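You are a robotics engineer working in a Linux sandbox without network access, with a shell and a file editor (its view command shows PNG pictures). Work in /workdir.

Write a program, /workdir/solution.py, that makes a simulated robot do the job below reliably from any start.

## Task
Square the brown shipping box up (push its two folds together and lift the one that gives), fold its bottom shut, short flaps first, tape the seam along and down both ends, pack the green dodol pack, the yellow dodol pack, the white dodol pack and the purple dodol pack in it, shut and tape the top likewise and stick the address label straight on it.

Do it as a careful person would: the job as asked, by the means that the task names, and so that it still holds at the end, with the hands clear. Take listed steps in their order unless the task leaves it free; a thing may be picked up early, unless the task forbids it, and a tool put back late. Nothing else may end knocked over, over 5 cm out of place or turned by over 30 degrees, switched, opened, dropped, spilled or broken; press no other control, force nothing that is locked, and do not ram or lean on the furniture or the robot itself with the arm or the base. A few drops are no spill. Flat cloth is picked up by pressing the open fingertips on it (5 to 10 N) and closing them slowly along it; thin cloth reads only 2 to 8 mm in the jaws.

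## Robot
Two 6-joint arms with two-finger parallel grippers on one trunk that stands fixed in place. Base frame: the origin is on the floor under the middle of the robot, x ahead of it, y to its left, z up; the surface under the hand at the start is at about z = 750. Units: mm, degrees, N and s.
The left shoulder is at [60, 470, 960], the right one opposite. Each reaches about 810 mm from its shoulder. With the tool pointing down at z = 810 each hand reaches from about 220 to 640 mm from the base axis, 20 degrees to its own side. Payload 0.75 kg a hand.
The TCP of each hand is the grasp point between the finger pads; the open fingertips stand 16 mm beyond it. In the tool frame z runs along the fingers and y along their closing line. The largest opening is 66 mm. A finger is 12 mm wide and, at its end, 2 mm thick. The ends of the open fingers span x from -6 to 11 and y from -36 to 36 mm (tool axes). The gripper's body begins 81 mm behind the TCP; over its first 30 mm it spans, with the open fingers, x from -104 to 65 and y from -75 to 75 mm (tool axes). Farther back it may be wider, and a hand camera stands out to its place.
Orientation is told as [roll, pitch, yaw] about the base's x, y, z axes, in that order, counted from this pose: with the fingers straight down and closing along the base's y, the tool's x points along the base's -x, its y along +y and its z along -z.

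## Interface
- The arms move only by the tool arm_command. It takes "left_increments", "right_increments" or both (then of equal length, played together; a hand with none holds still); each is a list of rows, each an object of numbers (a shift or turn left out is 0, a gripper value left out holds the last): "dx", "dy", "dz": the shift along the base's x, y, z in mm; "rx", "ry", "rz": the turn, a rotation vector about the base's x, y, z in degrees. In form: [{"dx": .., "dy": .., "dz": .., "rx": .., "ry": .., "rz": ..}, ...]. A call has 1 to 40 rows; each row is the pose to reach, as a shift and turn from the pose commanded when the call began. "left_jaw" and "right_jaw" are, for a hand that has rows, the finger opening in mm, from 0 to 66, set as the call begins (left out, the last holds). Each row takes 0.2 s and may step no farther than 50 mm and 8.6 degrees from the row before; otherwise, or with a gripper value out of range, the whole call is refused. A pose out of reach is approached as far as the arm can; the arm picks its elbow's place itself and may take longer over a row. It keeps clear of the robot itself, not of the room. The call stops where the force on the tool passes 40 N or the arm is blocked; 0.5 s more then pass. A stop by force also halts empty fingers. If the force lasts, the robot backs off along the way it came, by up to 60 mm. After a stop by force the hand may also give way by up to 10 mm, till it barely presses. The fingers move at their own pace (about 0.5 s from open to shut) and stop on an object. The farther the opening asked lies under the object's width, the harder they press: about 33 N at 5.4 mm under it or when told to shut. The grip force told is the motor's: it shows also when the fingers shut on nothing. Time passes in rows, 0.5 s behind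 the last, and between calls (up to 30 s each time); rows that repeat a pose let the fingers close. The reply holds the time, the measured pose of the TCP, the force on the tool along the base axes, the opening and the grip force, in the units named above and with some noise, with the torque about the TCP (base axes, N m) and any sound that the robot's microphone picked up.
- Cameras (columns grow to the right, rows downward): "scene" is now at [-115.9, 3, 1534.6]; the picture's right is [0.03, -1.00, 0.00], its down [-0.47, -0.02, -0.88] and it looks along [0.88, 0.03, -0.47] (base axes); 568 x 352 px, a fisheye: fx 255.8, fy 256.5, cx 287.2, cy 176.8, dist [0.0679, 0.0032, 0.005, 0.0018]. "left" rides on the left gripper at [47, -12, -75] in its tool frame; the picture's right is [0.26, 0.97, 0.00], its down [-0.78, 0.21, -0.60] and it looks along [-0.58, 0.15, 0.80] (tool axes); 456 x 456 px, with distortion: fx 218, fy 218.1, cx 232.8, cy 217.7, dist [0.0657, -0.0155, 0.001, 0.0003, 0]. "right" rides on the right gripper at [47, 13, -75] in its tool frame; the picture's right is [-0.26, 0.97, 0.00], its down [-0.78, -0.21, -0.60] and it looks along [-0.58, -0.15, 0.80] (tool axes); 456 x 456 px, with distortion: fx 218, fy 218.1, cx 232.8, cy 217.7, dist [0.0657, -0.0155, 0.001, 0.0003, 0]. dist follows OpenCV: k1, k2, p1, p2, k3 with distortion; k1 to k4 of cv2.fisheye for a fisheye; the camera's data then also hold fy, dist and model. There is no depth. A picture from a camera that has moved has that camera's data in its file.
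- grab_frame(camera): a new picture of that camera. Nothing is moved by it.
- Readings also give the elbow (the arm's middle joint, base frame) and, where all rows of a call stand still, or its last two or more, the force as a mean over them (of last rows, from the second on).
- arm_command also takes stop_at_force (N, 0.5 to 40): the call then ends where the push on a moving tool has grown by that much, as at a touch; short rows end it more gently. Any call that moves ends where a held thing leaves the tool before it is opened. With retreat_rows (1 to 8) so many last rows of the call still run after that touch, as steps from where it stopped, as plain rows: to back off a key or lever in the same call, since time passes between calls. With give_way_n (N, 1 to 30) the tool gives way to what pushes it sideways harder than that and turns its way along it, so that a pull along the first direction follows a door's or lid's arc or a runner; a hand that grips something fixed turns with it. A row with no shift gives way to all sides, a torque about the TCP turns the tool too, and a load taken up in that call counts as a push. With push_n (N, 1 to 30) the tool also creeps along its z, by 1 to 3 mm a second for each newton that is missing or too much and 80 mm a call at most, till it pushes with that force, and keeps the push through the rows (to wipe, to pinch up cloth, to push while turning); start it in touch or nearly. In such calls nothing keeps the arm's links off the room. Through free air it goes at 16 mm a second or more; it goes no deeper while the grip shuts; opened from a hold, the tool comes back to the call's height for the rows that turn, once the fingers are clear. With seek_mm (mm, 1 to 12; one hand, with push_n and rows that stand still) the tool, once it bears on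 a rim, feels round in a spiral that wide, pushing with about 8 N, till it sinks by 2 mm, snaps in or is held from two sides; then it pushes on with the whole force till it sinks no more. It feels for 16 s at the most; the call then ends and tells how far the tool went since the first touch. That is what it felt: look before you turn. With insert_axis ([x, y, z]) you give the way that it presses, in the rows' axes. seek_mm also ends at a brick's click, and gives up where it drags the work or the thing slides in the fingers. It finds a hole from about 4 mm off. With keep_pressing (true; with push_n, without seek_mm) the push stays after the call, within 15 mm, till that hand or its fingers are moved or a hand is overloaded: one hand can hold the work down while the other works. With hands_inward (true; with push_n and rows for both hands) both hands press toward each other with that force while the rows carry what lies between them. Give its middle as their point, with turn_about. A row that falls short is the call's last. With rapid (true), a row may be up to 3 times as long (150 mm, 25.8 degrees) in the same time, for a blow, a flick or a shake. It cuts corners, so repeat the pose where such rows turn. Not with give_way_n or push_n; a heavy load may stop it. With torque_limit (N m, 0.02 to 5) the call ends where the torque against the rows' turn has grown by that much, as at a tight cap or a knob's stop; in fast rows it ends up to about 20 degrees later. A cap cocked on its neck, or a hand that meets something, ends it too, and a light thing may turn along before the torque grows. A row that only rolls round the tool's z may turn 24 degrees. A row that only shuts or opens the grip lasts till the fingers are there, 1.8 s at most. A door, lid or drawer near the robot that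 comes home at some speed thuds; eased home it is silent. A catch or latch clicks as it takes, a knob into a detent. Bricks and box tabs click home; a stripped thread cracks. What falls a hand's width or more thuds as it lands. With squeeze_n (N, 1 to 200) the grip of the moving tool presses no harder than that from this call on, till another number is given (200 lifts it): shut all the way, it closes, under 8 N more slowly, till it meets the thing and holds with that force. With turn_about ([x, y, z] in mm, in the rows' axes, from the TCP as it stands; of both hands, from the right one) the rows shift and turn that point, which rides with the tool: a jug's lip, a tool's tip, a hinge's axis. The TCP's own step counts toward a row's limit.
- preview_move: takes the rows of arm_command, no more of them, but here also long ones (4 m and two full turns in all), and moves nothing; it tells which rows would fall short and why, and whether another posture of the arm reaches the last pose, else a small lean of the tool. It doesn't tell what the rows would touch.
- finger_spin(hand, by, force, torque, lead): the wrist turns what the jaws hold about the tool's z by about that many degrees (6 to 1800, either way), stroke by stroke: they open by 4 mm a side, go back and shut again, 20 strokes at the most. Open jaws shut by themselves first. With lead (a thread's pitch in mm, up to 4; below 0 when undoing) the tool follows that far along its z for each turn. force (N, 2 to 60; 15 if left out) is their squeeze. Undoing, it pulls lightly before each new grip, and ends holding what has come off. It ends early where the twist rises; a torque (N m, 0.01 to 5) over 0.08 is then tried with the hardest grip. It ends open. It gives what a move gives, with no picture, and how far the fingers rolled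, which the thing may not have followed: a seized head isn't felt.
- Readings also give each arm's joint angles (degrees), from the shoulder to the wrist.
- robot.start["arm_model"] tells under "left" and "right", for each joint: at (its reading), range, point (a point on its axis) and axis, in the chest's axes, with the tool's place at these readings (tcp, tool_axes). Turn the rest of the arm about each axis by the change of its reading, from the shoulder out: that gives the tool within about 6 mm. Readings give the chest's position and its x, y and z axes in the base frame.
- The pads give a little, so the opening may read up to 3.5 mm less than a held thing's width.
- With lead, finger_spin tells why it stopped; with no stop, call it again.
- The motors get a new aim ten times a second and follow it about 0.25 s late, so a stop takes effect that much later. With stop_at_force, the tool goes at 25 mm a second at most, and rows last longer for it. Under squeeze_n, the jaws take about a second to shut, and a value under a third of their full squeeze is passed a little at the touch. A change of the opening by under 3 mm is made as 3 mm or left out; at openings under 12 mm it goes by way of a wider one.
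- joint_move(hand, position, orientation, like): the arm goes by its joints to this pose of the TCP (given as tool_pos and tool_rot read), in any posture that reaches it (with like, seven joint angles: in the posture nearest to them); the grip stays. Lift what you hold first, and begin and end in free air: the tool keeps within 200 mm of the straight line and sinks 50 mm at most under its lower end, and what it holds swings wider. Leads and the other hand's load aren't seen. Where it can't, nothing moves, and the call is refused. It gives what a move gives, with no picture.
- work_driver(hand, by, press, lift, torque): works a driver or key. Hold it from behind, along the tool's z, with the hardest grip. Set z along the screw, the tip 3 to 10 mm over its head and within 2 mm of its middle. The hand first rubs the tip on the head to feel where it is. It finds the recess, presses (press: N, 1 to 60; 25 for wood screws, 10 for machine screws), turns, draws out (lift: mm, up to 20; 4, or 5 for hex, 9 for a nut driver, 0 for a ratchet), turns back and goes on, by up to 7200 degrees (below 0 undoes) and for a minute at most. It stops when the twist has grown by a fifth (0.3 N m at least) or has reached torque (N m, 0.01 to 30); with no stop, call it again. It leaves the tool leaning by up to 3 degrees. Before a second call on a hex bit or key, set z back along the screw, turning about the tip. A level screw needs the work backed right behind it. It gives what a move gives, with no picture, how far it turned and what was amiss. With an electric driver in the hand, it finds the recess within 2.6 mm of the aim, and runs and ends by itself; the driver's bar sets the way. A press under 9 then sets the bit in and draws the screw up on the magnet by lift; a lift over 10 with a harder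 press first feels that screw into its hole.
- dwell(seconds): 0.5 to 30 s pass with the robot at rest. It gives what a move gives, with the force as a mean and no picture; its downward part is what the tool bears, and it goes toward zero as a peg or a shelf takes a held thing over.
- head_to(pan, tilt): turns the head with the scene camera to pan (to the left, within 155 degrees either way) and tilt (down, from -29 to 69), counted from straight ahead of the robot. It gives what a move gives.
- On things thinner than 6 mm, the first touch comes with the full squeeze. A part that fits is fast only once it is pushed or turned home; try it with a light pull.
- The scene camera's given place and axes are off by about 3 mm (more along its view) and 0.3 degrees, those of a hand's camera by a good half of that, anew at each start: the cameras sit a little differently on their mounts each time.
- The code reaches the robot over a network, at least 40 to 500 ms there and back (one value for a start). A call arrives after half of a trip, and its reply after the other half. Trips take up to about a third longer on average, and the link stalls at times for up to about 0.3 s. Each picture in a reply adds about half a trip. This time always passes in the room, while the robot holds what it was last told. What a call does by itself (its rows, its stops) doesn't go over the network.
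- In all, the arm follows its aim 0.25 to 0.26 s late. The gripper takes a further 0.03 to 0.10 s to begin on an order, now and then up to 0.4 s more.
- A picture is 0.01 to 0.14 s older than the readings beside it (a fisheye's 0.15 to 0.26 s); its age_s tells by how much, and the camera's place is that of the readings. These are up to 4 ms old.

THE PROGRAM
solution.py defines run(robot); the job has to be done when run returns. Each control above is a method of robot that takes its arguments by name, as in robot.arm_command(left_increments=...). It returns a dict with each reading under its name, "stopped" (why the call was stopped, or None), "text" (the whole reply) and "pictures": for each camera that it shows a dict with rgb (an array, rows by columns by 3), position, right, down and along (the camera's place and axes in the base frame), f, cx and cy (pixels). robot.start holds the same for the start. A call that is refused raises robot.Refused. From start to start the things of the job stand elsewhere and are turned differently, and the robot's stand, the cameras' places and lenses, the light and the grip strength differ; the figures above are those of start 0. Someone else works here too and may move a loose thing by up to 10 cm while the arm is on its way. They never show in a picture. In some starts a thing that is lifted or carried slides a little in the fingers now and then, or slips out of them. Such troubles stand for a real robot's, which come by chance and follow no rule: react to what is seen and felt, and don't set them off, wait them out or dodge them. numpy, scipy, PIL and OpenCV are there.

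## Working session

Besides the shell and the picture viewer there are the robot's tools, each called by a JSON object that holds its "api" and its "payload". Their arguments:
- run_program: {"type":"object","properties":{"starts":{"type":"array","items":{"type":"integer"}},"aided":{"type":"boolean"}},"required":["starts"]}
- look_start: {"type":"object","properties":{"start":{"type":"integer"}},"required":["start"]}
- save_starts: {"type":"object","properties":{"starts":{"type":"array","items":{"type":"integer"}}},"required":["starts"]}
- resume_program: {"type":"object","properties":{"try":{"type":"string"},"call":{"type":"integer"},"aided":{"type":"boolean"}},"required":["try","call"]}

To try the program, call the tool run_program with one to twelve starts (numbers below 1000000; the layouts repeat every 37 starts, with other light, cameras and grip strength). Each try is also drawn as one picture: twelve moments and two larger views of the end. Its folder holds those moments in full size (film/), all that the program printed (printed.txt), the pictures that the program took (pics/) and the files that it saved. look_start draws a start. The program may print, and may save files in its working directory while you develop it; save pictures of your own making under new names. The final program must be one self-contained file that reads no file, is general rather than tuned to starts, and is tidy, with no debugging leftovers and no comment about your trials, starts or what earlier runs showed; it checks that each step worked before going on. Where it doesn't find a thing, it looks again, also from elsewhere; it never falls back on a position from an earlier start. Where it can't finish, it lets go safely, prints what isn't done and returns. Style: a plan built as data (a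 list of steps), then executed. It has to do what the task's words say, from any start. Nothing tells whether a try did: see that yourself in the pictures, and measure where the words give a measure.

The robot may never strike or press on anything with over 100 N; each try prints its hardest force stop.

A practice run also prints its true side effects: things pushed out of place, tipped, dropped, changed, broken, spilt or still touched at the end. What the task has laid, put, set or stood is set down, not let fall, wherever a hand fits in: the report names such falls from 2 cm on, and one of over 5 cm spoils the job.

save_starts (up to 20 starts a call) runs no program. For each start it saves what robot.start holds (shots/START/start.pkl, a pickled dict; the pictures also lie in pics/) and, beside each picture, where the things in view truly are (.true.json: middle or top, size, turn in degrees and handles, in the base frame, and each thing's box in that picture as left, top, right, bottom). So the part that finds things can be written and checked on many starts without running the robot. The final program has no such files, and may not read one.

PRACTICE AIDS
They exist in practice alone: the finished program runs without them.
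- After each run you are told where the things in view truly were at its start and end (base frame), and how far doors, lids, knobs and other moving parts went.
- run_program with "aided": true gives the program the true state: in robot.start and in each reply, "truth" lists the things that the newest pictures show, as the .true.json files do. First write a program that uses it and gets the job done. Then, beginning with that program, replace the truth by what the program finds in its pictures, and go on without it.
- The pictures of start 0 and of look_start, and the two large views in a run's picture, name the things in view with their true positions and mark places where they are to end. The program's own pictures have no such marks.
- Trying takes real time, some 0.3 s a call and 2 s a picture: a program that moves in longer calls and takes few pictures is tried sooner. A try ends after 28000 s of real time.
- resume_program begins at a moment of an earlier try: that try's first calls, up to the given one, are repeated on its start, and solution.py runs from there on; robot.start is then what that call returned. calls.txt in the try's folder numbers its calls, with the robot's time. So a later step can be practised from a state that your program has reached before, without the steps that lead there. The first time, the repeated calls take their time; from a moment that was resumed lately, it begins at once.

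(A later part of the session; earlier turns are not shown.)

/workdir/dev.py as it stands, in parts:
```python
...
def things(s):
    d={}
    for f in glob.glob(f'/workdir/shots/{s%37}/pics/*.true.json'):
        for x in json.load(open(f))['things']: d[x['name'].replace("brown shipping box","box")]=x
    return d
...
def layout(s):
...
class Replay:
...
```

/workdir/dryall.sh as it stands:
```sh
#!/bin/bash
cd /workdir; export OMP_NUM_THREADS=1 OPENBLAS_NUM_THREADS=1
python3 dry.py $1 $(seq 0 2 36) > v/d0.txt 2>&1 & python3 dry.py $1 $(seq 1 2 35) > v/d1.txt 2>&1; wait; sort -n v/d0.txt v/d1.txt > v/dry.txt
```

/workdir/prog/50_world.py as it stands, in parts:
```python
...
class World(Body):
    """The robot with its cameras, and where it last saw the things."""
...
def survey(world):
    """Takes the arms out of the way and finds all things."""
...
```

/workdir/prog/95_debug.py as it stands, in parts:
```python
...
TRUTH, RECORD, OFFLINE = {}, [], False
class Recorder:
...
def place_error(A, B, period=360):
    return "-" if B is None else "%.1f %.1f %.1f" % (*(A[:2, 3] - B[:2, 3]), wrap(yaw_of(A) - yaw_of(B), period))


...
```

```bash
cd /workdir && cat prog/70_room.py
```

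```text
# ---------------------------------------------------------------- making room on the bench

# Places for the box at which both hands can do all their work.
STATIONS = [level(x, y, BENCH_Z, -26) for x, y in ((385, -40), (370, -45), (370, -60), (355, -65), (355, -90))]
FLARED = vec(-20, 0, -20, 0)
PACK_OPENING, PINCH_OPENING, GUN_OPENING, LABEL_OPENING, DAB_OPENING = 61.0, 40.0, 46.0, 24.0, 36.0
GRIP_WIDTHS = dict(dict.fromkeys(PACK_COLOURS, 47.5), gun=22.0)
SQUARING_OPENINGS, SHORT_OPENINGS = {"left": 0.0, "right": WIDE_OPEN}, {"left": 30.0, "right": WIDE_OPEN}
LOOSENING_OPENINGS = [{"left": 0.0, "right": opening} for opening in (13.0, 17.0, 10.0, 15.0)]
LOOSE, SQUARE = 12.0, 86.5
BOTH_OPEN = dict.fromkeys(SIDE, WIDE_OPEN)


def crosswise(station):
    """Where the box stands with a short flap toward each hand."""
    return level(station[0, 3] - 10, station[1, 3] - 30, BENCH_Z, -90)


def landing(station):
    return level(station[0, 3], station[1, 3] - 45, BENCH_Z, -120)


def swept(points, places):
    """The points near the bench that something passes on its way through these places."""
    cloud = np.concatenate([apply(T, points) for T in along(places, 20, 8)])
    return np.unique(np.round(cloud[cloud[:, 2] < BENCH_Z + 110] / 6) * 6, axis=0)


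def box_zone(box, *places):
    return swept(box.shape().points(20), places)


def station_zone(station):
    """What the box and the hands pass, near the bench, from the box's standing up till it is packed."""
    box = Box("bottom up", station)
    return np.concatenate([box_zone(box, crosswise(station), station),
                           box_zone(Box("upright", station), landing(station), station)]
                          + [swept(hand_points(WIDE_OPEN), whole(flipping(box, landing(station), hand)[0]))
                             for hand in SIDE])


def choose_station(world):
    """Picks the first station at which the box, the hands and the gun keep clear of the feeder and the gun's place."""
    gun = GUN.at(inv(GUN_GRASP)).points()
    for station in STATIONS:
        box = Box("upright", station, flaps=FLARED)
        zone = np.concatenate([station_zone(station), swept(gun, whole(taping(box, inv(GUN_GRASP))))]
                              + [swept(hand_points(WIDE_OPEN), whole(shutting_long(box, hand)[0])) for hand in SIDE])
        if world.things("box", *PACK_COLOURS).clearance(zone) > 22:
            world.station = station
            return
    raise Failed("there is no room on the bench to stand the box up")


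def squaring_shift(world, box, spare):
    """How far the lying box has to go left while it is squared up; None where the hands lack room or reach."""
    fixed = world.things("box")

    def possible(hand, paths_for, opening, obstacles=fixed):
        farther = box.but(place=shifted(box.place, spare * unit((box.place[:3, 3] - world[hand].shoulder) * (1, 1, 0))))
        return (any(world[hand].courses(whole(path), 4) for path in paths_for(farther))
                and world[hand].best_path(paths_for(box), hand_points(opening), obstacles, 5 + spare))

    if box.square < LOOSE and not all(possible(hand, lambda b: loosening(b, hand, opening), opening)
                                      for hand, opening in LOOSENING_OPENINGS[0].items()):
        return None
    for shift in range(0, 126, 25):
        squared = Box("lying", box.place @ pose(None, -shift * X))
        if (fixed.clearance(box_zone(squared.but(square=50), box.place, squared.place)) > 5 + spare
                and all(possible(hand, lambda b: squaring(b, shift, hand), opening)
                        for hand, opening in SQUARING_OPENINGS.items())
                and world["right"].best_path(standing_up(squared, crosswise(world.station)),
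                                             hand_points(PINCH_OPENING), world.bounds, 10 + spare)):
            return shift
    return None


def sliders(world, place, goal):
    """The paths of the hand, or for a turn of both hands, that can slide the box from place to goal; or None."""
    if abs(wrap(yaw_of(goal) - yaw_of(place))) > 1:
        choices = [{hand: functools.partial(steering, hand=hand) for hand in SIDE}]
    else:
        spots, force = [(x, 0, 11) for x in (-50, 50, -120, 120)], 11
        if world.box.stance != "lying":
            spots, force = [(x, 0, world.box.lid[2, 3] - BENCH_Z) for x in (0, -30)], 16
        choices = [{hand: functools.partial(sliding, spots=spots, force=force)} for hand in ("right", "left")]
    obstacles = world.things("box") + world.bounds
    return next((choice for choice in choices if all(
        world[hand].best_path(paths(place, goal), hand_points(WIDE_OPEN), obstacles, 10)
        for hand, paths in choice.items())), None)


def next_place(world):
    """Where to slide the lying box next, on its way to a place at which it can be squared up."""
    here, fixed, outline = world.box.place, world.things("box"), world.box.shape().points(30)

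    def room(*places):
        return fixed.clearance(np.concatenate([apply(place, outline) for place in places]))

    def fits(place, margin):
        points = apply(place, outline)
        return (place[0, 3] > world.near_edge + 95 and room(place) > margin
                and world.bare_round(points[points[:, 0] > world.near_edge + 10]).min() > 0)

    def passable(A, B):
        return room(*along([A, B], 25, 5)) > min(6, room(A) - 2) and sliders(world, A, B)

    def straightened(place):
        return level(*place[:3, 3], -90)

    goals = sorted((level(x, y, BENCH_Z, yaw_of(here)) for x in range(375, 481, 15) for y in range(-300, 41, 20)),
                   key=lambda goal: gap(here, goal)[0])
    # A slide is never exact, so a place with room and reach to spare is better.
    for spare in (12, 6, 2):
        for goal in goals:
            if (fits(goal, 4 + spare) and squaring_shift(world, world.box.but(place=goal), spare) is not None
                    and passable(here, goal)):
                return goal
        if gap(here, straightened(here))[1] > 7:
            if passable(here, straightened(here)):
                return straightened(here)
            for goal in goals:
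                farther = shifted(goal, vec(spare, -spare, 0))
                if (fits(goal, 4 + spare) and all(passable(T, straightened(T)) for T in (goal, farther))
                        and passable(here, goal)):
                    return goal
    raise Failed("the hands cannot get at the folds of the box")


def waiting_place(world, hand):
    """A free place on the robot's deck, where a pack can wait while the box needs the bench."""
    for y, x in itertools.product((80, 210), (60, -40)):
        place = level(x, y * SIDE[hand], DECK_Z, -90 * SIDE[hand])
        if world.things().clearance(SHAPES["white"].at(place).points()) > 20:
            return place
    raise Failed("there is no room to put a pack aside")


def plan_taking(world, names, grasps, goal_paths):
    """A pack, a hand and a grasp with which it can be taken and then brought along `goal_paths`; or None."""
    for needed, hand, grasp, name in itertools.product((8, 4), SIDE, grasps, names):
        arm, obstacles = world[hand], world.things(name) + world.bounds
        if (arm.best_path(taking_pack(world.places[name], grasp), hand_points(PACK_OPENING), obstacles, needed)
                and any(arm.courses(whole(path), 6) for path in goal_paths(hand, grasp))):
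            return name, hand, grasp
    return None


def freer_place(world, name):
    """A place nearby, with more room round it, to which a pack can be drawn."""
    place, others, points = world.places[name], world.things(name), SHAPES[name].points()
    goals = [shifted(place, 55 * lean(bearing, 90)) for bearing in (180, 155, 205, 130, 230)]
    goals = [goal for goal in goals if world.bare_round(apply(goal, points)).min() > 10]
    if not goals:
        raise Failed(f"no hand can take the {name} pack")
    return max(goals, key=lambda goal: others.clearance(apply(goal, points), 40))


def plan_labelling(world, box, spare):
    """The hand and the grasp with which the label can be taken and laid on this box; or None."""
    feeder, fixed, points = world.places["feeder"], world.things("box"), hand_points(LABEL_OPENING)
    for slant, hand, side in itertools.product((0, -20, 20, -35, 35), SIDE, (1, -1)):
        arm, helper, grasp = world[hand], world[OTHER[hand]], label_grasp(slant, side)
        laying = laying_label(box, grasp)
        if (arm.best_path([taking_label(feeder, grasp)], points, box.solids() + world.bounds, 8 + spare)
                and arm.courses(whole(laying), 9) and arm.best_path([laying], points, fixed + world.bounds, 8 + spare)
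                and helper.best_path(dabbing(box.lid @ LABEL_SPOT, LABEL_DABS[:1]), hand_points(DAB_OPENING),
                                     fixed + hand_solids(LABEL_OPENING).at(laying["ease"][0]), 12)):
            return hand, grasp
    return None


def labelling_place(world):
    """The nearest place for the shut box at which the label can be brought onto it."""
    here, fixed, outline = world.box.place, world.things("box"), world.box.shape().points(40)
    goals = [shifted(here, (x, y, 0)) for x in range(-40, 41, 20) for y in range(-200, 201, 20)]
    for goal in sorted(goals, key=lambda goal: gap(here, goal)[0]):
        way = np.concatenate([apply(place, outline) for place in along([blend(here, goal, 0.3), goal])])
        if (fixed.clearance(way) > 20 and world.bare_round(apply(goal, outline)).min() > 0
                and plan_labelling(world, world.box.but(place=goal), 10) and sliders(world, here, goal)):
            return goal
    raise Failed("neither hand can bring the label onto the box")
```

```bash
cd /workdir && cat prog/80_steps.py
```

```text
# ---------------------------------------------------------------- the steps

def take_pack(world, name, hand, grasp):
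    world.rest(OTHER[hand])
    paths = world.reach(name, lambda _: taking_pack(world.places[name], grasp), {hand: PACK_OPENING})
    world.play(paths, "come", "grasp", step=12)
    if not 43 < world.grip(hand, 0, squeeze=12) < 51:
        raise Failed(f"the {name} pack is not square between the fingers")
    world[hand].hold(name, inv(grasp))
    world.play(paths, "lift", step=12)


def release_pack(world, paths):
    (hand,) = paths
    for leg, step in (("come", 15), ("enter", 15), ("put", 5)):
        if not 43 < world[hand].opening < 51:
            raise Failed(f"the {world[hand].holds} pack has slipped")
        world.play(paths, leg, step=step)
    world.grip(hand, 62)
    world[hand].hold(None)
    world.play(paths, "leave", step=20)


def put_pack(world, hand, place):
    name = world[hand].holds
    paths = {hand: world.approach(hand, putting_pack(place, inv(world[hand].in_hand)), but=name)[0]}
    world.places[name] = place
    release_pack(world, paths)
    world.find(name, world.look(hand))


def slide(world, name, paths_for, opening):
    """Slides a thing under the fingertips of the hands in `paths_for`."""
    world.rest(*(hand for hand in SIDE if hand not in paths_for))
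    paths = world.reach(name, lambda hand: paths_for[hand](world.place_of(name)), dict.fromkeys(paths_for, opening))
    world.play(paths, "come")
    world.play(paths, "press", "draw", step=6, turn=2)
    world.play(paths, "leave", step=10)


def slide_pack(world, name, goal):
    paths_for = functools.partial(sliding, goal=goal, spots=[PACK_SIZE * UP], force=8)
    hand = world.handy(paths_for(world.places[name]), 15.0, name)
    slide(world, name, {hand: paths_for}, 15.0)
    world.places[name] = goal
    world.find(name, world.look(hand))


def slide_box(world, goal, paths_for):
    slide(world, "box", {hand: functools.partial(paths, goal=goal) for hand, paths in paths_for.items()}, WIDE_OPEN)
    world.box.place = goal
    world.rest(*SIDE)
    world.find_box()


def put_aside(world, names=PACK_COLOURS):
    """Takes packs from the bench to their waiting places."""
    grasps = [pack_grasp(tilt, ahead) for ahead in (0, -18, 18) for tilt in (10, 25, 40)]
    for _ in range(9):
        names = [name for name in names if world.places[name][2, 3] < DECK_Z - 1]
        if not names:
            return world.rest(*SIDE)
        move = plan_taking(world, names, grasps, lambda hand, grasp: putting_pack(waiting_place(world, hand), grasp))
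        if move:
            take_pack(world, *move)
            put_pack(world, move[1], waiting_place(world, move[1]))
        else:
            name = min(names, key=lambda name: world.places[name][0, 3])
            slide_pack(world, name, freer_place(world, name))
    raise Failed("the packs cannot be put aside")


def turn_box(world, goal):
    """Brings the open box to a place, unless it is there."""
    for _ in range(3):
        place = world.box.place
        if norm(place[:3, 3] - goal[:3, 3]) < 14 and abs(wrap(yaw_of(place) - yaw_of(goal), 180)) < 4:
            return
        paths = world.reach("box", lambda _: turning(world.box, goal), {"right": PINCH_OPENING})
        carry_box(world, paths, world.box.but(place=goal))
    raise Failed("the box does not stay where it is put")


def carry_box(world, paths, result):
    """Carries the box by one flap."""
    world.box_may_be = [world.box, result]
    world.play(paths, "come", "grasp", step=12)
    if not 0.5 < world.grip("right", 0) < 8:
        raise Failed("the flap is not between the fingers")
    world.play(paths, "lift", step=8)
    world.play(paths, "carry", step=15, turn=5)
    world.play(paths, "put", step=6)
    world.box = result
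    world.grip("right", PINCH_OPENING)
    world.play(paths, "leave", step=15)
    world.find_box(world.look("scene"))


def lay_out(world):
    """Slides the lying box to where it can be squared up; gives the shift that it needs meanwhile."""
    for _ in range(7):
        if (shift := squaring_shift(world, world.box, 0)) is not None:
            return shift
        goal = next_place(world)
        slide_box(world, goal, sliders(world, world.box.place, goal))
    raise Failed("the box does not stay where it is put")


def loosen(world):
    for openings in LOOSENING_OPENINGS:
        if world.box.square < LOOSE:
            lay_out(world)
            paths = world.reach("box", lambda hand: loosening(world.box, hand, openings[hand], world.attempt), openings)
            world.box_may_be = [world.box.but(square=square) for square in (25, 42, 2)]
            world.play(paths, "come")
            world.play(paths, "push", step=4)
            world.play(paths, "lift", step=6)
            gave = norm(apply(world["left"].T, TIP) - apply(world["right"].T, TIP)) < LENGTH + WIDTH - 2
            world.wait(8 if gave else 1)
            world.play(paths, "leave" if gave else "lower", step=8)
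            world.rest(*SIDE)
            world.find_box(like=world.box_may_be)
    if world.box.square < LOOSE:
        raise Failed("neither fold gives")


def square_up(world):
    for seconds in (30, 60, 90):
        shift = lay_out(world)
        paths = world.reach("box", lambda hand: squaring(world.box, shift, hand), SQUARING_OPENINGS)
        place = world.box.place @ pose(None, -shift * X)
        world.box_may_be = [Box("lying", place, square) for square in (90, 72, 52, 28, 2)]
        world.play(paths, "come")
        world.play(paths, "grip", step=5)
        world.play(paths, "lift", step=10)
        world.play(paths, "overbend", step=8)
        world.wait(seconds)
        world.play(paths, "ease", step=10)
        world.play(paths, "leave", step=12)
        world.box = Box("lying", place)
        world.rest(*SIDE)
        if world.find_box(like=world.box_may_be).square > SQUARE:
            return
    raise Failed("the box does not stay square")


def stand_up(world):
    goal = crosswise(world.station)
    if world.box.stance == "lying":
        paths = world.reach("box", lambda _: standing_up(world.box, goal), {"right": PINCH_OPENING})
        carry_box(world, paths, Box("bottom up", goal, 180 - world.box.square))


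def fold_short_flaps(world):
    turn_box(world, crosswise(world.station))
    paths = world.reach("box", lambda hand: overbending(world.box, hand), dict.fromkeys(SIDE, OVERBENDING_OPENING))
    world.play(paths, "come")
    world.play(paths, "fold", step=8)
    world.expect(SIDE, 12, "the short flaps do not go down")
    world.wait(25)
    world.play(paths, "leave", step=12)
    world.box.flaps[[NEAR, FAR]] = 92
    world.find_box(world.look("scene"))


def straddle(world, paths):
    """With both long flaps down under the two hands, the left one takes them over."""
    left, right = ({hand: paths[hand]} for hand in SIDE)
    world.expect(SIDE, 16, "the long flaps do not go down")
    world.box.flaps[:] = 90
    world.play(right, "hold", step=5, turn=3)
    world.wait(15)
    world["left"].tip = vec(11, 34, 16)
    world.play(left, "swing", step=4, turn=3)
    world["left"].tip = vec(11, 0, 16)
    world.play(left, "hold", step=4, turn=3)
    world.play(right, "leave", step=12)


def shut_long_flaps(world):
    if world.box.flaps[[LEFT, RIGHT]].max() < 20:
        turn_box(world, world.station)
    paths = world.reach("box", lambda hand: shutting_long(world.box, hand), BOTH_OPEN)
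    world.box_may_be = world.box.sprung((LEFT, RIGHT), (90, 55, 25, 0))
    world.play(paths, "come")
    world.play(paths, "fold", step=8)
    straddle(world, paths)


def shut_top(world):
    if world.box.flaps[[LEFT, RIGHT]].min() > 35:
        return shut_long_flaps(world)
    short = world.reach("box", lambda hand: shutting_short(world.box, hand), SHORT_OPENINGS)
    left, right = ({hand: short[hand]} for hand in SIDE)
    world.play(short, "come")
    world.play(short, "fold", step=8)
    world.expect(SIDE, 16, "the short flaps do not go down")
    world.play(right, "span", "press", step=4)
    world.play(left, "leave", step=12)
    world.box.flaps[[NEAR, FAR]] = 90
    world.box_may_be = world.box.sprung((LEFT, RIGHT), (90, 55, 25, -10))
    paths = {}
    for hand in SIDE:
        paths.update(world.reach("box", lambda _: shutting_long(world.box, hand), {hand: WIDE_OPEN}))
        world.play({hand: paths[hand]}, "come")
        world.play({hand: paths[hand]}, "fold", step=8)
        if hand == "left":
            world.box.flaps[LEFT] = 90
            world.play(right, "leave", step=12)
    straddle(world, paths)


def take_gun(world):
    arm = world["right"]
    paths = world.reach("gun", lambda _: taking_gun(world.places["gun"]), {"right": GUN_OPENING})
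    world.play(paths, "come", "grasp", step=10)
    if not 18 < world.grip("right", 0) < 26:
        raise Failed("the gun's handle is not between the fingers")
    arm.hold("gun", inv(GUN_GRASP))
    world.homes.setdefault("gun", world.places["gun"])
    world.play(paths, "lift", step=8)


def put_gun_back(world):
    arm = world["right"]
    world.places["gun"] = world.homes["gun"]
    paths = {"right": world.approach("right", putting_gun(world.places["gun"], arm.in_hand), but="gun")[0]}
    world.play(paths, "come", "lower", step=12)
    world.play(paths, "put", step=4)
    world.grip("right", GUN_OPENING)
    arm.hold(None)
    del world.homes["gun"]
    world.play(paths, "leave", step=12)
    world.find("gun", world.look("right"))


def tape(world):
    """Tapes the seam while the left hand holds the flaps down."""
    arm = world["right"]

    def look_again():
        views = [world.look("scene"), world.look("right")]
        world.find_in_hand("right", *views)
        arm.tip = apply(arm.in_hand, ROLLER)
        return {"left": holding_seam(world.box)}, {"right": taping(world.box, arm.in_hand)}

    take_gun(world)
    world.find_box(world.look("scene"))
    world.approach("right", [taping(world.box, arm.in_hand)])
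    left, right = look_again()
    world.play(right, "come", step=20, turn=5)
    both = dict(right, left=bracing(left["left"]["hold"][-1], right["right"]))
    world.play_till(both, "start", "rip", 2)
    world.play(both, "up", "begin", step=5, turn=3)
    world.play(left, "leave", step=12)
    world.play(right, "along", step=5, turn=3)
    world.play(left, "steady", step=8)
    both = dict(right, left=bracing(left["left"]["steady"][-1], right["right"]))
    world.play(both, "over", step=4, turn=3)
    world.play_till(both, "end", "rip")
    world.play_till(both, "cut", "snap")
    world.play(both, "off", step=4, turn=3)
    world.play(right, "leave", step=15)
    world.play(left, "free", step=15)
    put_gun_back(world)


def check_tape(world):
    world.rest(*SIDE)
    view = world.look("scene")
    lid = world.find_box(view, like=world.box.sprung((LEFT, RIGHT), (90, 55))).lid
    if world.box.flaps.min() < 70 or not tape_shows(view, lid, np.outer(np.linspace(-103, 103, 12), X)):
        raise Failed("the seam is not taped all along")
    world.box.flaps[:] = 90
    for wall, hand in ((NEAR, "left"), (FAR, "right")):
        leg = OUTWARD[wall] * (LENGTH / 2 + BOARD) - np.outer((14, 32, 52), UP)
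        if wall == FAR or not tape_shows(view, lid, leg):
            if not tape_shows(world.look_at(hand, apply(lid, leg[1]), 180, lid[:3, :3] @ OUTWARD[wall]), lid, leg):
                raise Failed("the tape does not go down both ends")
    world.rest(*SIDE)


def turn_over(world):
    if world.box.stance == "upright":
        return
    goal = landing(world.station)
    world.box_may_be = [world.box, Box("upright", goal)]
    paths = world.reach("box", lambda hand: flipping(world.box, goal, hand), BOTH_OPEN)
    world.play(paths, "come", step=20)
    world.play(paths, "clasp", step=4)
    world.play(paths, "lift", step=10)
    world.play(paths, "rise", step=15, turn=4)
    world.play(paths, "roll", turn=5)
    world.play(paths, "lower", step=15, turn=4)
    world.play(paths, "put", step=5)
    world.box = Box("upright", goal)
    world.play(paths, "leave", step=10)
    world.find_box(world.look("scene"))


def open_wide(world):
    turn_box(world, world.station)
    paths = world.reach("box", lambda hand: flaring(world.box, hand), BOTH_OPEN)
    world.play(paths, "come", "enter", step=15)
    world.play(paths, "bend", step=6)
    world.wait(8)
    world.play(paths, "leave", step=12)
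    world.box.flaps = FLARED.copy()
    world.rest(*SIDE)
    world.find_box()


def pack(world, name):
    def plan():
        return plan_taking(world, [name], [pack_grasp(*SLOTS[name][2:])], lambda _, grasp: packing(world.box, name, grasp))

    if not plan():
        put_aside(world, [name])
    if not (move := plan()):
        raise Failed(f"no hand can bring the {name} pack into the box")
    hand = move[1]
    take_pack(world, *move)
    paths = world.reach("box", lambda _: packing(world.box, name, inv(world[hand].in_hand)), {hand: None})
    release_pack(world, paths)
    if share_of(world.look(hand), name, apply(slot_place(world.box, name), PACK_TOP)) < 0.2:
        raise Failed(f"the {name} pack is not in its place in the box")
    del world.places[name]


def take_label(world):
    """Peels the label off the feeder, unless that is done."""
    world.rest(*SIDE)
    view = world.look("scene")
    world.find_box(view)
    world.find("feeder", view)
    if share_of(view, "white", apply(world.places["feeder"] @ LABEL_ON_FEEDER, LABEL_POINTS)) < 0.3:
        return
    for arm in world.arms.values():
        arm.hold(None)
    world.shapes["feeder"] = SHAPES["feeder"]
    for _ in range(4):
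        if plan := plan_labelling(world, world.box, 0):
            break
        goal = labelling_place(world)
        slide_box(world, goal, sliders(world, world.box.place, goal))
    else:
        raise Failed("the box does not stay where it is put")
    hand, grasp = plan
    paths = world.reach("feeder", lambda _: [taking_label(world.places["feeder"], grasp)], {hand: LABEL_OPENING})
    world.play(paths, "come", "grasp", step=8)
    world.grip(hand, 0)
    world[hand].hold("label", inv(grasp) @ LABEL_DROOP)
    world.shapes["feeder"] = FEEDER
    world.play(paths, "peel", step=5, turn=3)


def lay_label(world):
    """The hand that holds the label lays it on the lid, and lets go while the other one presses it on."""
    for hand in [hand for hand in SIDE if world[hand].holds == "label"]:
        arm, helper = world[hand], OTHER[hand]

        def paths(_):
            return [laying_label(world.box, LABEL_DROOP @ inv(arm.in_hand))]

        world.reach("box", paths, {hand: None})
        view = world.look_at(helper, apply(arm.T, TIP + 30 * UP), 230)
        world.find_in_hand(hand, world.look("scene"), view)
        world.find_box(world.look("scene"), view)
        laying = {hand: world.approach(hand, paths(hand))[0]}
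        world.play(laying, "come", step=10)
        world.play(laying, "lay", step=4)
        arm.hold(None)
        dabs = dabbing(world.box.lid @ LABEL_SPOT, LABEL_DABS[:1])
        pressing = {helper: world.approach(helper, dabs, DAB_OPENING, also=arm.solids().grown(6))[0]}
        world.play(pressing, "come", "press", step=5)
        world.play(laying, "ease", jaws={hand: 12}, hold=3)
        world.play(laying, "leave", step=3)
        world.play(laying, "away", step=15)
        world.play(pressing, "leave", step=10)


def find_label(world):
    """Where the label lies on the lid, in the lid's frame."""
    world.rest(*SIDE)
    views = [world.look("scene")]
    lid = world.find_box(*views).lid
    hand = min(SIDE, key=lambda hand: norm(world[hand].shoulder - lid[:3, 3]))
    views.append(world.look_at(hand, apply(lid, LABEL_SPOT[:3, 3]), 240))
    numbers, counts = fit_edges(views, lambda p: LABEL.at(lid @ slid(raised(LABEL_SPOT, 0.5), p)), np.zeros(3),
                                (15, 15, 10), world.things(), (16, 8, 4, 2))
    if counts[:, 1].sum() < max(10, 0.3 * counts[:, 0].sum()):
        raise Failed("the label is not on the lid")
    return slid(LABEL_SPOT, numbers)


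def press_label(world):
    spot = find_label(world)
    hand = world.handy(dabbing(world.box.lid @ spot, LABEL_DABS), DAB_OPENING, "box")
    world.rest(OTHER[hand])
    paths = world.reach("box", lambda _: dabbing(world.box.lid @ spot, LABEL_DABS), {hand: DAB_OPENING})
    world.play(paths, "come", "dab", step=6)
    world.play(paths, "leave", step=15)
    askew = yaw_of(find_label(world))
    world.rest(*SIDE)
    if abs(askew) > 6:
        print(f"The label sticks {askew:.0f} degrees askew.")


def put_down(world, hand):
    """Empties a hand: what it still holds goes back; what it has lost is sought below it."""
    arm, name = world[hand], world[hand].holds
    if name == "label":
        return
    if name in GRIP_WIDTHS and abs(arm.opening - GRIP_WIDTHS[name]) < 5:
        return put_gun_back(world) if name == "gun" else put_pack(world, hand, waiting_place(world, hand))
    if name in GRIP_WIDTHS:
        x, y = arm.held.at(arm.T).middles[0, :2]
        world.places[name] = level(x, y, DECK_Z if x < DECK_EDGE else BENCH_Z, 0)
    arm.hold(None)
    if arm.pinches:
        world.grip(hand, min(max(arm.opening + 15, PINCH_OPENING), WIDE_OPEN))


def let_go(world):
    """Frees the hands and takes them out of the way."""
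    for hand in SIDE:
        world.swing(hand, world[hand].q)
    for hand in sorted(SIDE, key=lambda h: not world[h].holds):
        put_down(world, hand)
        world.rest(hand)


def take_stock(world):
    """After a mishap: looks where the things are and what has become of the box."""
    let_go(world)
    if world.station is not None:
        view = world.look("scene")
        world.find_box(view, like=[world.box] + world.box_may_be)
        for name in list(world.places):
            world.find(name, view)
```

```bash
cd /workdir && cat prog/95_debug.py prog/96_devrun.py && cat dev.py | head -150 && cat rp.py
```

```text
# ---------------------------------------------------------------- development only
import pickle, sys, time, traceback, os
np.set_printoptions(precision=1, suppress=True, linewidth=200)
TRUTH, RECORD, OFFLINE = {}, [], False


class Recorder:
    def __init__(self, robot):
        self.robot, self.Refused, self.start = robot, robot.Refused, robot.start
        if len(robot.start.get("pictures", {})) < 3:
            self.start = dict(robot.start, pictures=pickle.load(open("/workdir/shots/0/start.pkl", "rb"))["pictures"])
            if "left_tool_pos" not in self.start: self.start = dict(robot.dwell(seconds=0.5), pictures=self.start["pictures"])
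        self.note("start", {}, self.start)

    def note(self, name, arguments, reply):
        TRUTH.update({x["name"].replace("brown shipping box", "box"): dict(x, call=len(RECORD)) for x in reply.get("truth", [])})
        if OFFLINE: RECORD.append(None); return
        r = dict(reply)
        r["pictures"] = {c: dict(p, rgb=cv2.imencode(".png", np.asarray(p["rgb"]))[1]) for c, p in reply.get("pictures", {}).items()}
        RECORD.append(None)
        with open("record.pkl", "ab") as f: pickle.dump((name, {k: v for k, v in arguments.items() if "increments" not in k}, r), f)

    def __getattr__(self, name):
        def call(**arguments):
            try: reply = getattr(self.robot, name)(**arguments)
            except self.Refused as e:
                self.note(name, arguments, {"refused": str(e)}); raise
            self.note(name, arguments, reply)
            return reply
        return call


def true_place(name):
    x = TRUTH.get({"gun": "red tape gun", "feeder": "address label"}.get(name, name + " dodol pack"))
    if x is None: return None
    if name == "feeder": return level(*x["centre"][:2], 825, x["yaw"] + 90) @ inv(LABEL_ON_FEEDER)
    return level(*x["centre"][:2], x["foot_top_z"][0], x["yaw"])


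def true_box():
    """pose of the box's own frame (z toward its top), its square angle and flaps, from the newest truth"""
    parts = {k: x for k, x in TRUTH.items() if k == "box" or k.startswith("box ") and "now" in x}
    if not parts: return None
    newest = max(x["call"] for x in parts.values())
    square = 2
    walls = [(x["call"], 180 - x["now"] if "back" in k else x["now"]) for k, x in parts.items() if "wall" in k]
    if walls: square = max(walls)[1]
    flaps = np.zeros((2, 4)); M = box_solids(square, OPEN, OPEN).middles; P, Q = [], []
    for w, n in enumerate(("front", "right", "back", "left")):
        x = parts.get("box %s wall" % n if w else "box")
        if x and x["call"] == newest: P.append(M[w]); Q.append(x["centre"])
        for e, s in ((0, -1), (1, 1)):
            x = parts.get("box %s %s flap" % (n, ("bottom", "top")[e]))
            if x: flaps[e, w] = x["now"]
            if x and x["call"] == newest: P.append(M[w] + UP * s * HALF_HEIGHT[w]); Q.append(x["pivot"])
    P, Q = np.array(P), np.array(Q, float)
    if len(P) < 3 or np.linalg.svd(P - P.mean(0))[1][1] < 20: return None
    R = Rotation.align_vectors(Q - Q.mean(0), P - P.mean(0))[0].as_matrix()
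    return pose(R, Q.mean(0) - R @ P.mean(0)), square, flaps


def place_error(A, B, period=360):
    return "-" if B is None else "%.1f %.1f %.1f" % (*(A[:2, 3] - B[:2, 3]), wrap(yaw_of(A) - yaw_of(B), period))


def box_report(world):
    t = true_box(); B = world.box
    if B is None: return ""
    s = "box %s %.0f %.0f %.0f sq %.0f %s" % (B.stance[0], *B.place[:2, 3], yaw_of(B.place), B.square, B.flaps.round().astype(int))
    if t is None: return s
    T, square, flaps = t; D = inv(B.middle) @ T; own = T[:3, :3].T @ B.middle[:3, :3]
    end = int(own[2, 2] > 0); N = np.array([-Y, -X, Y, X]); order = [int(np.argmax(N @ own @ n)) for n in N]
    e = inv(B.place)[:3, :3] @ (B.middle[:3, 3] - T[:3, 3])
    return s + " TRUE sq %.0f %s err %.1f %.1f %.1f yaw %.1f tilt %.0f" % (square, flaps[end][order].round().astype(int), *e, wrap(yaw_of(B.middle) - yaw_of(T), 180), acos(abs(D[2, 2]))) + (" low %s" % flaps[1 - end].round().astype(int) if np.abs(flaps[1 - end] - 90 * (B.stance == "upright")).max() > 4 else "")


def save_state(world, index):
    if OFFLINE: return
    state = {k: v for k, v in vars(world).items() if k not in ("robot", "reply")}
    with open("state%02d.pkl" % index, "wb") as f: Pickler(f).dump((len(RECORD), state, dict(TRUTH)))


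class Pickler(pickle.Pickler):
    def persistent_id(self, x):
        if isinstance(x, type) and x.__name__ in ("Arm", "Chain", "Box", "Solids", "View", "Layout"): return x.__name__


class Unpickler(pickle.Unpickler):
    def persistent_load(self, name): return globals()[name]


def load_state(world, path):
    with open(path, "rb") as f: calls, state, truth = Unpickler(f).load()
    vars(world).update(state); TRUTH.update({k: dict(x, call=-1) for k, x in truth.items()})
    return calls




def true_gun(world):
    from scipy.optimize import least_squares
    x, arm = TRUTH["red tape gun"], world["right"]
    make = lambda p: arm.T @ small_move(p) @ arm.in_hand
    def res(p):
        G = make(p)
        return np.r_[G[:3, 3] - x["centre"], apply(G, (-93.6, -18, 0)) - x["handles"][0], acos(G[2, 2]) - x["tilt"], p[:3] * (0.3, 0, 0.3), p[3:] * 0.02]
    return make(least_squares(res, np.zeros(6)).x)


def tell_roller(world):
    R = world["right"]; t = true_box(); lid = world.box.lid
    if t: lid = level(*t[0][:2, 3], lid[2, 3], yaw_of(lid) + wrap(yaw_of(t[0]) - yaw_of(lid), 180))
    G = inv(lid) @ true_gun(world); K = inv(world.box.lid) @ R.T @ R.in_hand
    print("k%.0f,%.0f" % tuple(apply(K, ROLLER)[[0, 2]]), "T%.0f,%.0f" % tuple(apply(G, (141, -48, 0))[[0, 2]]), said(world), end="|"); world.sounds.clear()


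def said(world):
    return "".join({"rip": "r", "snap": "S"}.get(s, " " + s + " ") for s in world.sounds)


def run(robot):
    world = World(Recorder(robot))
    if STATE:
        load_state(world, STATE)
        for arm in world.arms.values(): arm.read(world.reply)
    look = World.find_box
    def find_box(self, *a, **k):
        try: return look(self, *a, **k)
        finally:
            if VERBOSE: print("   ", len(RECORD) - 1, box_report(self))
    World.find_box = find_box
    find = World.find
    def find_thing(self, name, *a):
        find(self, name, *a); T = self.places[name]; P = true_place(name)
        if VERBOSE and self.station is not None and P is not None and (norm(T[:2, 3] - P[:2, 3]) > 7 or abs(wrap(yaw_of(T) - yaw_of(P), 180)) > 3): print("   ", len(RECORD) - 1, name, place_error(T, P, 180))
        return T
    World.find = find_thing
    slide_ = slide_box
    def slide_noted(w, goal, paths):
        if VERBOSE: print("    slide", list(paths), "to %.0f %.0f %.0f" % (*goal[:2, 3], yaw_of(goal)))
        slide_(w, goal, paths)
    globals()["slide_box"] = slide_noted
    in_hand = World.find_in_hand
    def find_in_hand(self, hand, *a):
        H = self[hand].in_hand; in_hand(self, hand, *a); D = self[hand].in_hand @ inv(H)
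        if VERBOSE: print("   ", len(RECORD) - 1, "in hand", self[hand].holds, rotvec(D[:3, :3]), D[:3, 3])
    World.find_in_hand = find_in_hand
    try:
        if "before" in globals(): before(world)
        for index, (task, *actions) in list(enumerate(PLAN))[FIRST:UPTO]:
            t = time.process_time(); world.box_may_be = []
            for attempt in range(TRIES):
                try:
                    world.attempt = attempt
                    if attempt: take_stock(world)
                    for action in actions: action(world)
                    break
                except Failed as e:
                    print("FAILED %d@%d" % (index, len(RECORD) - 1), re.sub(r"stopped in |the force on the tool passed its limit |[(;] ?the (readings|commanded).*", "", str(e)), *["%s" % f.name for f in traceback.extract_tb(e.__traceback__)[1:3]], said(world)); save_state(world, 80 + index); world.sounds.clear()
                    for c in ("scene", "left", "right"): world.look(c)
                    print("   ", box_report(world))
            else: return
            if VERBOSE: print(index, task, "call", len(RECORD) - 1, "t %.0f" % world.reply["time_s"], said(world))
            elif attempt or world.sounds or index == 15: print("%d@%d" % (index, len(RECORD) - 1), said(world), end="; ")
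            world.sounds.clear(); save_state(world, index + 1)
        if "after" in globals(): after(world)
    except Exception: traceback.print_exc(file=sys.stdout)
import pickle, json, os, sys, glob, time
for _f in sorted(glob.glob('/workdir/prog/[0-8]*.py')): exec(compile(open(_f).read(), _f, 'exec'))
np.set_printoptions(precision=1, suppress=True, linewidth=200)
def things(s):
    d={}
    for f in glob.glob(f'/workdir/shots/{s%37}/pics/*.true.json'):
        for x in json.load(open(f))['things']: d[x['name'].replace("brown shipping box","box")]=x
    return d
def load_png(f):
    j=json.load(open(f[:-4]+'.json')); j['rgb']=cv2.imread(f)[:,:,::-1].copy(); return View(j)
FLAT=np.column_stack([X,UP,-Y])
def flat_from_truth(t):
    """level pose of the middle of the flat box; x points from fold A to fold C"""
    yaw=t['box inside']['yaw']; R=rot(UP,yaw); P=[]
    S=box_solids(2,OPEN,OPEN)
    for w,n in enumerate(('front','right','back','left')):
        for i,k in ((w,'box %s wall'%n if w else 'box'),(4+w,'box %s bottom flap'%n),(8+w,'box %s top flap'%n)):
            if k in t: m=S.middles[i]; P.append(np.array(t[k]['centre'])-R@vec(-m[0],m[2],0))
    return level(*np.mean(P,0)[:2],750,yaw)
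GUNS={0:(547,-539,17),2:(459,-599,10),6:(530,-559,-2),9:(546,-585,18),19:(512,-501,-8),28:(488,-488,12),32:(459,-448,10),36:(519,-615,11),26:(459,-498,10)}
def layout(s):
    t=things(s); out={'flat':flat_from_truth(t)}
    for c in PACK_COLOURS:
        x=t.get(c+' dodol pack')
        if x: out[c]=level(*x['centre'][:2],750,x['yaw'])
    x=t.get('address label')
    if x: out['feeder']=level(*x['centre'][:2],825,x['yaw']+90)@inv(LABEL_ON_FEEDER)
    if s%37 in GUNS: g=GUNS[s%37]; out['gun']=level(g[0],g[1],750,g[2])
    return out
def rest_view(s): return load_png(sorted(glob.glob(f'/workdir/runs/058_start{s}/pics/*scene.png'))[-1])
RESTS=(0,2,6,9,14,16,19,20,23,28,32,36)
def ids(v,S):
    h,w=v.rgb.shape[:2]; px=np.stack(np.meshgrid(np.arange(w),np.arange(h)),-1).reshape(-1,2)
    c=v.project(S.points(60)); keep=((px>c.min(0)-3)&(px<c.max(0)+3)).all(1)
    out=np.full(len(px),-1)
    if keep.any():
        d=S.hits(v.T[:3,3],v.rays(px[keep])); out[keep]=np.where(np.isfinite(d.min(1)),d.argmin(1),-1)
    return out.reshape(h,w)
def draw(v,S,others=NOTHING,s=3,im=None,col=(0,255,0)):
    if im is None: im=cv2.resize(np.clip(v.rgb/v.gains,0,255).astype(np.uint8)[:,:,::-1],None,fx=s,fy=s,interpolation=cv2.INTER_CUBIC)
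    for p in outline(v,S,others)[2]: cv2.circle(im,tuple(np.round((p+0.5)*s-0.5).astype(int).tolist()),1 if s>2 else 0,col,-1)
    return im
FLATBOX=box_solids(2,OPEN,OPEN).at(pose(np.column_stack([-X,UP,Y]),(0,0,0)))
FLATBOX=FLATBOX.at(pose(None,(0,0,6.3)))
def tile(ims,cols,f='/workdir/v/a.png'):
    H=max(i.shape[0] for i in ims);W=max(i.shape[1] for i in ims)
    ims=[cv2.copyMakeBorder(i,0,H-i.shape[0],0,W-i.shape[1],0) for i in ims]
    while len(ims)%cols: ims.append(np.zeros_like(ims[0]))
    cv2.imwrite(f,np.vstack([np.hstack(ims[i:i+cols]) for i in range(0,len(ims),cols)]))
def pack_solids(c): return SHAPES.get(c,SHAPES['white'])
exec(compile(open('/workdir/prog/95_debug.py').read(),'95_debug.py','exec'))
def records(run):
    out=[]
    with open(f'/workdir/runs/{run}/record.pkl','rb') as f:
        while True:
            try: out.append(pickle.load(f))
            except EOFError: break
    return out
def decoded(r): return dict(r,pictures={c:dict(p,rgb=cv2.imdecode(p['rgb'],1)) for c,p in r.get('pictures',{}).items()})
class Replay:
    class Refused(Exception): pass
    def __init__(s,run,at=0): s.log=records(run); s.i=at+1; s.start=decoded(s.log[at][2])
    def __getattr__(s,name):
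        def call(**a):
            n,_,r=s.log[s.i]; s.i+=1
            assert n==name,(s.i,n,name)
            if 'refused' in r: raise s.Refused(r['refused'])
            return decoded(r)
        return call
OFFLINE=True
def seen(run,state=None):
    """a world and all the views of a record, each with the truth known by then"""
    log=records(run); R=Replay(run); TRUTH.clear(); w=World(Recorder(R)); views=[]
    if state is not None: load_state(w,f'/workdir/runs/{run}/state%02d.pkl'%state)
    for i,(n,a,r) in enumerate(log[1:],1):
        R.i=i
        if 'refused' in r: continue
        if n=='grab_frame': v=w.look(a['camera']); v.call=i; v.truth=dict(TRUTH); v.opening={h:w[h].opening for h in SIDE}; v.tools={h:w[h].T for h in SIDE}; views.append(v)
        else: w.call(n)
    return w,views
def why(hand,paths,k=None):
    c=Chain(hand)
    for p in (paths if isinstance(paths,list) else [paths])[:k]:
        print(len(c.courses(whole(p))),*['%s%s'%(n,[x.round().astype(int).tolist() for x in c.postures(pushing(leg[-1])[0])[:1]]) for n,leg in p.items()])
def hands_gap(TL,TR,ol=66,orr=66): return min(hand_solids(ol).at(TL).distance(apply(TR,hand_points(orr))).min(),hand_solids(orr).at(TR).distance(apply(TL,hand_points(ol))).min())
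def top(w,*clouds,s=0.6):
    im=np.full((int(620*s),int(1300*s),3),255,np.uint8); P=lambda p:(int((520-p[1])*s),int((800-p[0])*s))
    for p in BENCH_MAP[::2,::2].reshape(-1,3)[w.bare[::2,::2].ravel()>0]: im[P(p)[1],P(p)[0]]=(255,200,150)
    for c,col in zip(clouds,((0,0,255),(0,160,0))):
        for p in c[c[:,2]<800]: cv2.circle(im,P(p),0,col,-1)
    for n,T in w.places.items():
        cv2.polylines(im,[cv2.convexHull(np.array([P(p) for p in w.shapes[n].at(T).points()]))],True,(0,0,0),1); cv2.putText(im,n[0],P(T[:3,3]),0,0.4,(0,0,0))
    cv2.polylines(im,[cv2.convexHull(np.array([P(p) for p in w.box.solids().points()]))],True,(0,100,180),2)
    cv2.rectangle(im,(0,0),im.shape[1::-1],(0,0,0)); return im
def trace(run,a,b=None,hands='lr'):
    log=records(run)
    for i in range(a,min(b or 9999,len(log))):
        n,g,r=log[i]
        if n=='grab_frame': print(i,'pic',g['camera']); continue
        if 'refused' in r: print(i,n,'REFUSED',r['refused'][:200]); continue
        s=' | '.join('%s %s F%s j%.1f'%(h[0],np.round(r[h+'_tool_pos']).astype(int),np.round(r[h+'_wrist_force']).astype(int),r[h+'_gripper_width']) for h in SIDE if h[0] in hands)
        extra=[l for l in r['text'].split('\n') if 'heard' in l or 'reach' in l or 'stopped' in l]
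        print(i,n[:5],'t%.0f'%r['time_s'],s,*extra)
def pics(run,*calls,cols=3,s=1.0,f='/workdir/v/a.png'):
    log=records(run); ims=[]
    for i in calls:
        n,g,r=log[i]; c=g['camera']; im=cv2.imdecode(r['pictures'][c]['rgb'],1)[:,:,::-1]
        if c!='scene': im=im[::-1,::-1]
        im=cv2.resize(np.ascontiguousarray(im),None,fx=s,fy=s,interpolation=cv2.INTER_CUBIC); cv2.putText(im,'%d %s'%(i,c),(4,16),0,0.55,(0,0,255),2); ims.append(im)
    tile(ims,cols,f)
def world_at(run,state,call,log=None):
    log=log or records(run); w=World(Recorder(Replay(run))); load_state(w,f'/workdir/runs/{run}/state%02d.pkl'%state)
    r=[x[2] for x in log[:call+1] if 'left_tool_pos' in x[2]][-1]
    for a in w.arms.values(): a.read(r)
    return w
def replay(run,state):
    """a world that replays a record from a saved state on"""
    with open(f'/workdir/runs/{run}/state%02d.pkl'%state,'rb') as f: calls=Unpickler(f).load()[0]
    R=Replay(run); w=World(Recorder(R)); load_state(w,f'/workdir/runs/{run}/state%02d.pkl'%state); R.i=calls
    w.reply=[x[2] for x in R.log[:calls] if 'left_tool_pos' in x[2]][-1]; w.R=R
    return w
def jac(c,q):
    T=c.tool(q); J=[]
    for e in np.eye(6):
        U=c.tool(q+0.01*e); J.append(np.r_[(U[:3,3]-T[:3,3])/1000,np.radians(rotvec(U[:3,:3]@T[:3,:3].T))]/np.radians(0.01))
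    return np.array(J).T

def view_at(w,i):
    log=w.R.log; w.R.i=i; r=[x[2] for x in log[:i] if 'left_tool_pos' in x[2]][-1]
    for a in w.arms.values(): a.read(r)
    return w.look(log[i][1]['camera'])
#!/usr/bin/env python3
# rp.py RUN...: replays whole runs offline; logs each seek
import sys; sys.path.insert(0,'/workdir')
from dev import *
import dev
exec(compile(open('/workdir/prog/90_run.py').read(),'90_run.py','exec'),vars(dev))
seek=World.seek
def spy(s,name,guesses,views):
    b,T,ch=seek(s,name,guesses,views)
    if views:
        m=[colour_match(v,guesses[b][0](ch).at(T),s.things(name)+s.room) for v in views]
        out.setdefault((name,views[0].camera=='scene'),[]).append((round(float(m[0]),2),s.robot.robot.i-1))
    return b,T,ch
World.seek=spy
for run in sys.argv[1:]:
    out={}; TRUTH.clear()
    try: dev.run(Recorder(Replay(run)))
    except (AssertionError,IndexError) as e: print('diverged',e)
    print(run,*['%s%s %s'%(k[0],'' if k[1] else '/w',sorted(v)[:2]) for k,v in sorted(out.items())],flush=True)
```

```bash
cd /workdir && time ./dryall.sh; cut -c1-150 v/dry.txt | head -50; df -h . | tail -1; du -sh runs
```

```text
0 st 385,-40 l:g l:y l:w l:p R 422,-262,-73>405,-220,-73 sq 390,-172,-73 label left -20 -1 t1233 cpu10
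1 st 385,-40 l:g l:y l:w l:p R 435,-176,-102>435,-120,-102 sq 435,-120,-102 label left 0 +1 t1242 cpu8
2 st 385,-40 l:g l:y l:w l:p R 440,-277,-90>405,-260,-90 sq 405,-235,-90 R 385,-40,-26>385,-80,-26 label left -20 -1 t1265 cpu10
3 st 385,-40 l:g l:y l:w l:p R 490,-177,-90>450,-120,-90 sq 450,-120,-90 label left 0 +1 t1243 cpu10
4 st 385,-40 l:g l:y l:w l:p R 490,-177,-90>480,-200,-90 sq 480,-200,-90 label left 0 +1 t1243 cpu8
5 st 385,-40 l:g l:y l:w l:p R 440,-177,-90>390,-140,-90 sq 390,-140,-90 label left 0 -1 t1230 cpu10
6 st 385,-40 l:g l:y l:w l:p R 456,-292,-121>420,-260,-121 LR 420,-260,-121>420,-260,-90 R 420,-260,-90>420,-220,-90 sq 420,-220,-90 label left 0 +1 t
7 st 385,-40 l:g l:y l:w l:p R 430,-160,-77>405,-60,-77 sq 405,-60,-77 label left 0 +1 t1254 cpu11
8 st 385,-40 l:g l:y l:w l:p R 504,-154,-67>450,-80,-67 sq 430,-34,-67 label left 0 +1 t1256 cpu10
9 st 385,-40 l:g l:y l:w l:p R 444,-295,-93>435,-260,-93 sq 438,-210,-93 label left 0 -1 t1243 cpu8
10 st 385,-40 l:g l:y l:w slide purple 525,42,24>475,65,24 l:p R 498,-247,-107>420,-200,-107 sq 427,-176,-107 label left 0 +1 t1275 cpu9
11 st 385,-40 l:g l:y l:w l:p R 490,-277,-90>450,-240,-90 sq 450,-215,-90 label left -20 -1 t1239 cpu9
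12 st 385,-40 l:g l:y l:w l:p R 440,-206,-98>405,-180,-98 sq 405,-180,-98 label left 0 +1 t1232 cpu9
13 st 385,-40 l:g l:y l:w l:p sq 478,-184,-58 label left 0 -1 t1200 cpu8
14 st 385,-40 l:g l:y l:w l:p R 495,-243,-112>405,-180,-112 sq 405,-180,-112 label left -20 -1 t1252 cpu9
15 st 385,-40 l:g l:y l:w l:p R 496,-171,-82>435,-140,-82 sq 435,-140,-82 label left -20 -1 t1251 cpu10
16 st 385,-40 l:g l:y l:w l:p R 483,-157,-95>450,-120,-95 sq 450,-120,-95 label left 0 +1 t1226 cpu10
17 st 385,-40 l:y l:g l:w l:p R 440,-127,-90>405,-60,-90 sq 405,-60,-90 label left 0 +1 t1251 cpu11
18 st 385,-40 l:w l:p l:g l:y LR 490,-226,-114>490,-226,-90 R 490,-226,-90>465,-220,-90 sq 465,-195,-90 label left -20 +1 t1270 cpu11
19 st 385,-40 l:y l:w l:p slide green 579,98,-106>529,121,-106 l:g R 473,-186,-72>480,-120,-72 sq 465,-72,-72 label left 0 +1 t1267 cpu11
20 st 385,-40 l:g l:y l:w l:p R 438,-89,-85>435,-40,-85 sq 435,-40,-85 label left 0 +1 t1250 cpu9
21 st 385,-40 l:g l:y l:w l:p R 448,-51,-81>420,-20,-81 sq 420,-20,-81 label left 0 +1 t1265 cpu9
22 st 385,-40 l:y l:g l:w l:p R 383,-104,-87>390,-80,-87 sq 390,-80,-87 R 385,-40,-26>385,-120,-26 label left -20 -1 t1260 cpu9
23 st 370,-45 l:g l:y l:w l:p R 472,-350,-113>390,-180,-113 sq 390,-180,-113 label right 35 +1 t1255 cpu8
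24 st 385,-40 l:g l:y l:w r:p R 491,-244,-118>390,-160,-118 sq 390,-160,-118 label left 0 -1 t1244 cpu8
25 st 385,-40 l:g l:y l:w l:p R 398,-258,-81>390,-220,-81 sq 390,-220,-81 label left 0 -1 t1244 cpu9
26 st 385,-40 l:g l:y l:p l:w R 440,-177,-90>405,-160,-90 sq 405,-160,-90 label left 0 -1 t1230 cpu9
27 st 385,-40 l:g l:y l:w l:p R 502,-184,-97>420,-160,-97 sq 420,-160,-97 label left 0 -1 t1239 cpu11
28 st 385,-40 l:g l:y l:w l:p R 517,-208,-91>450,-140,-91 sq 450,-140,-91 label left -20 +1 t1234 cpu9
29 st 385,-40 l:g l:y l:w l:p sq 490,-77,-90 label left 0 +1 t1213 cpu7
30 st 385,-40 l:g l:y l:w l:p R 450,-219,-65>450,-120,-65 sq 408,-29,-65 label left -20 -1 t1248 cpu10
31 st 385,-40 l:g l:y l:w l:p R 508,-259,-109>390,-220,-109 sq 398,-196,-109 label left 0 +1 t1251 cpu8
32 st 385,-40 l:g l:y l:w l:p R 452,-87,-87>420,-60,-87 sq 420,-60,-87 label left 0 +1 t1236 cpu9
33 st 385,-40 l:g l:y l:w l:p R 448,-190,-111>390,-200,-111 sq 390,-200,-111 label left 0 -1 t1241 cpu8
34 st 385,-40 l:g l:y l:w l:p R 447,-222,-76>390,-120,-76 sq 390,-120,-76 label left -20 +1 t1232 cpu10
35 st 385,-40 l:g l:y l:w l:p R 453,-133,-81>420,-120,-81 sq 420,-120,-81 label left 0 +1 t1254 cpu9
36 st 355,-65 l:g l:y l:w l:p R 482,-318,-105>420,-280,-105 LR 420,-280,-105>420,-280,-90 sq 420,-230,-90 R 355,-65,-26>375,-165,-26 label left -20 -1
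/dev/vda        252G  4.1G   78G   5% /
2.2G	runs
real	3m4.733s
user	5m47.038s
sys	0m0.423s
```

```bash
cd /workdir && cat > /tmp/a.py <<'E'
from dev import *
for run in ('083_start4','083_start1','083_start5','083_start6','083_start7','082_start0','082_start2','082_start3'):
    TRUTH.clear(); w=World(Recorder(Replay(run)))
    try:
        survey(w)
        t=things(int(run.split('start')[1])); L=layout(int(run.split('start')[1]))
        print(run,*['%s %s|'%(n,place_error(T,L.get(n),180)) for n,T in w.places.items() if n!='gun'])
    except Exception as e: print(run,'ERR',repr(e))
E
python3 /tmp/a.py 2>&1 | tail -20 || true; cp /tmp/a.py v/chk.py; PYTHONPATH=/workdir python3 v/chk.py
```

```text
083_start4 feeder -2.9 6.2 0.0| green -1.0 11.0 1.8| purple -1.0 6.4 0.6| yellow 0.2 6.7 -1.2| white -0.1 6.4 -0.4|
083_start1 feeder 3.1 7.5 1.5| green 4.3 3.7 0.4| purple 5.1 5.3 -0.2| yellow 5.7 5.4 -0.6| white 4.9 4.4 1.2|
083_start5 feeder 5.2 3.1 0.1| green 5.6 1.8 -1.1| purple 6.8 2.4 0.2| yellow 7.0 2.7 1.2| white 8.0 2.7 -0.6|
083_start6 feeder -4.8 -2.0 0.5| green -2.3 -2.3 0.3| purple -3.2 -3.0 0.9| yellow -0.2 -2.9 -0.3| white -1.8 -1.9 0.4|
083_start7 feeder 3.7 -1.1 0.2| green 4.0 -0.7 0.4| purple 5.2 0.0 0.8| yellow 5.0 0.2 -0.5| white 5.1 -0.4 -1.0|
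082_start0 feeder -4.5 -0.6 0.3| green -3.4 0.1 -0.1| purple -3.5 0.3 0.8| yellow -1.4 -0.6 -1.0| white -2.0 7.1 -2.4|
082_start2 feeder 5.0 4.1 -0.6| green 4.2 4.8 1.5| purple 6.7 4.0 2.2| yellow 6.4 2.5 -0.9| white 6.4 4.6 0.2|
082_start3 feeder -11.0 1.5 0.4| green -7.8 1.7 0.5| purple -8.3 0.2 -0.2| yellow -6.3 2.0 0.3| white -6.3 2.7 0.3|Traceback (most recent call last):
  File "/workdir/v/chk.py", line 1, in <module>
    from dev import *
  File "/workdir/dev.py", line 2, in <module>
    for _f in sorted(glob.glob('/workdir/prog/[0-8]*.py')): exec(compile(open(_f).read(), _f, 'exec'))
                                                            ~~~~^^^^^^^^^^^^^^^^^^^^^^^^^^^^^^^^^^^^^^
  File "/workdir/prog/00_head.py", line 9, in <module>
    import cv2
ModuleNotFoundError: No module named 'cv2'
```

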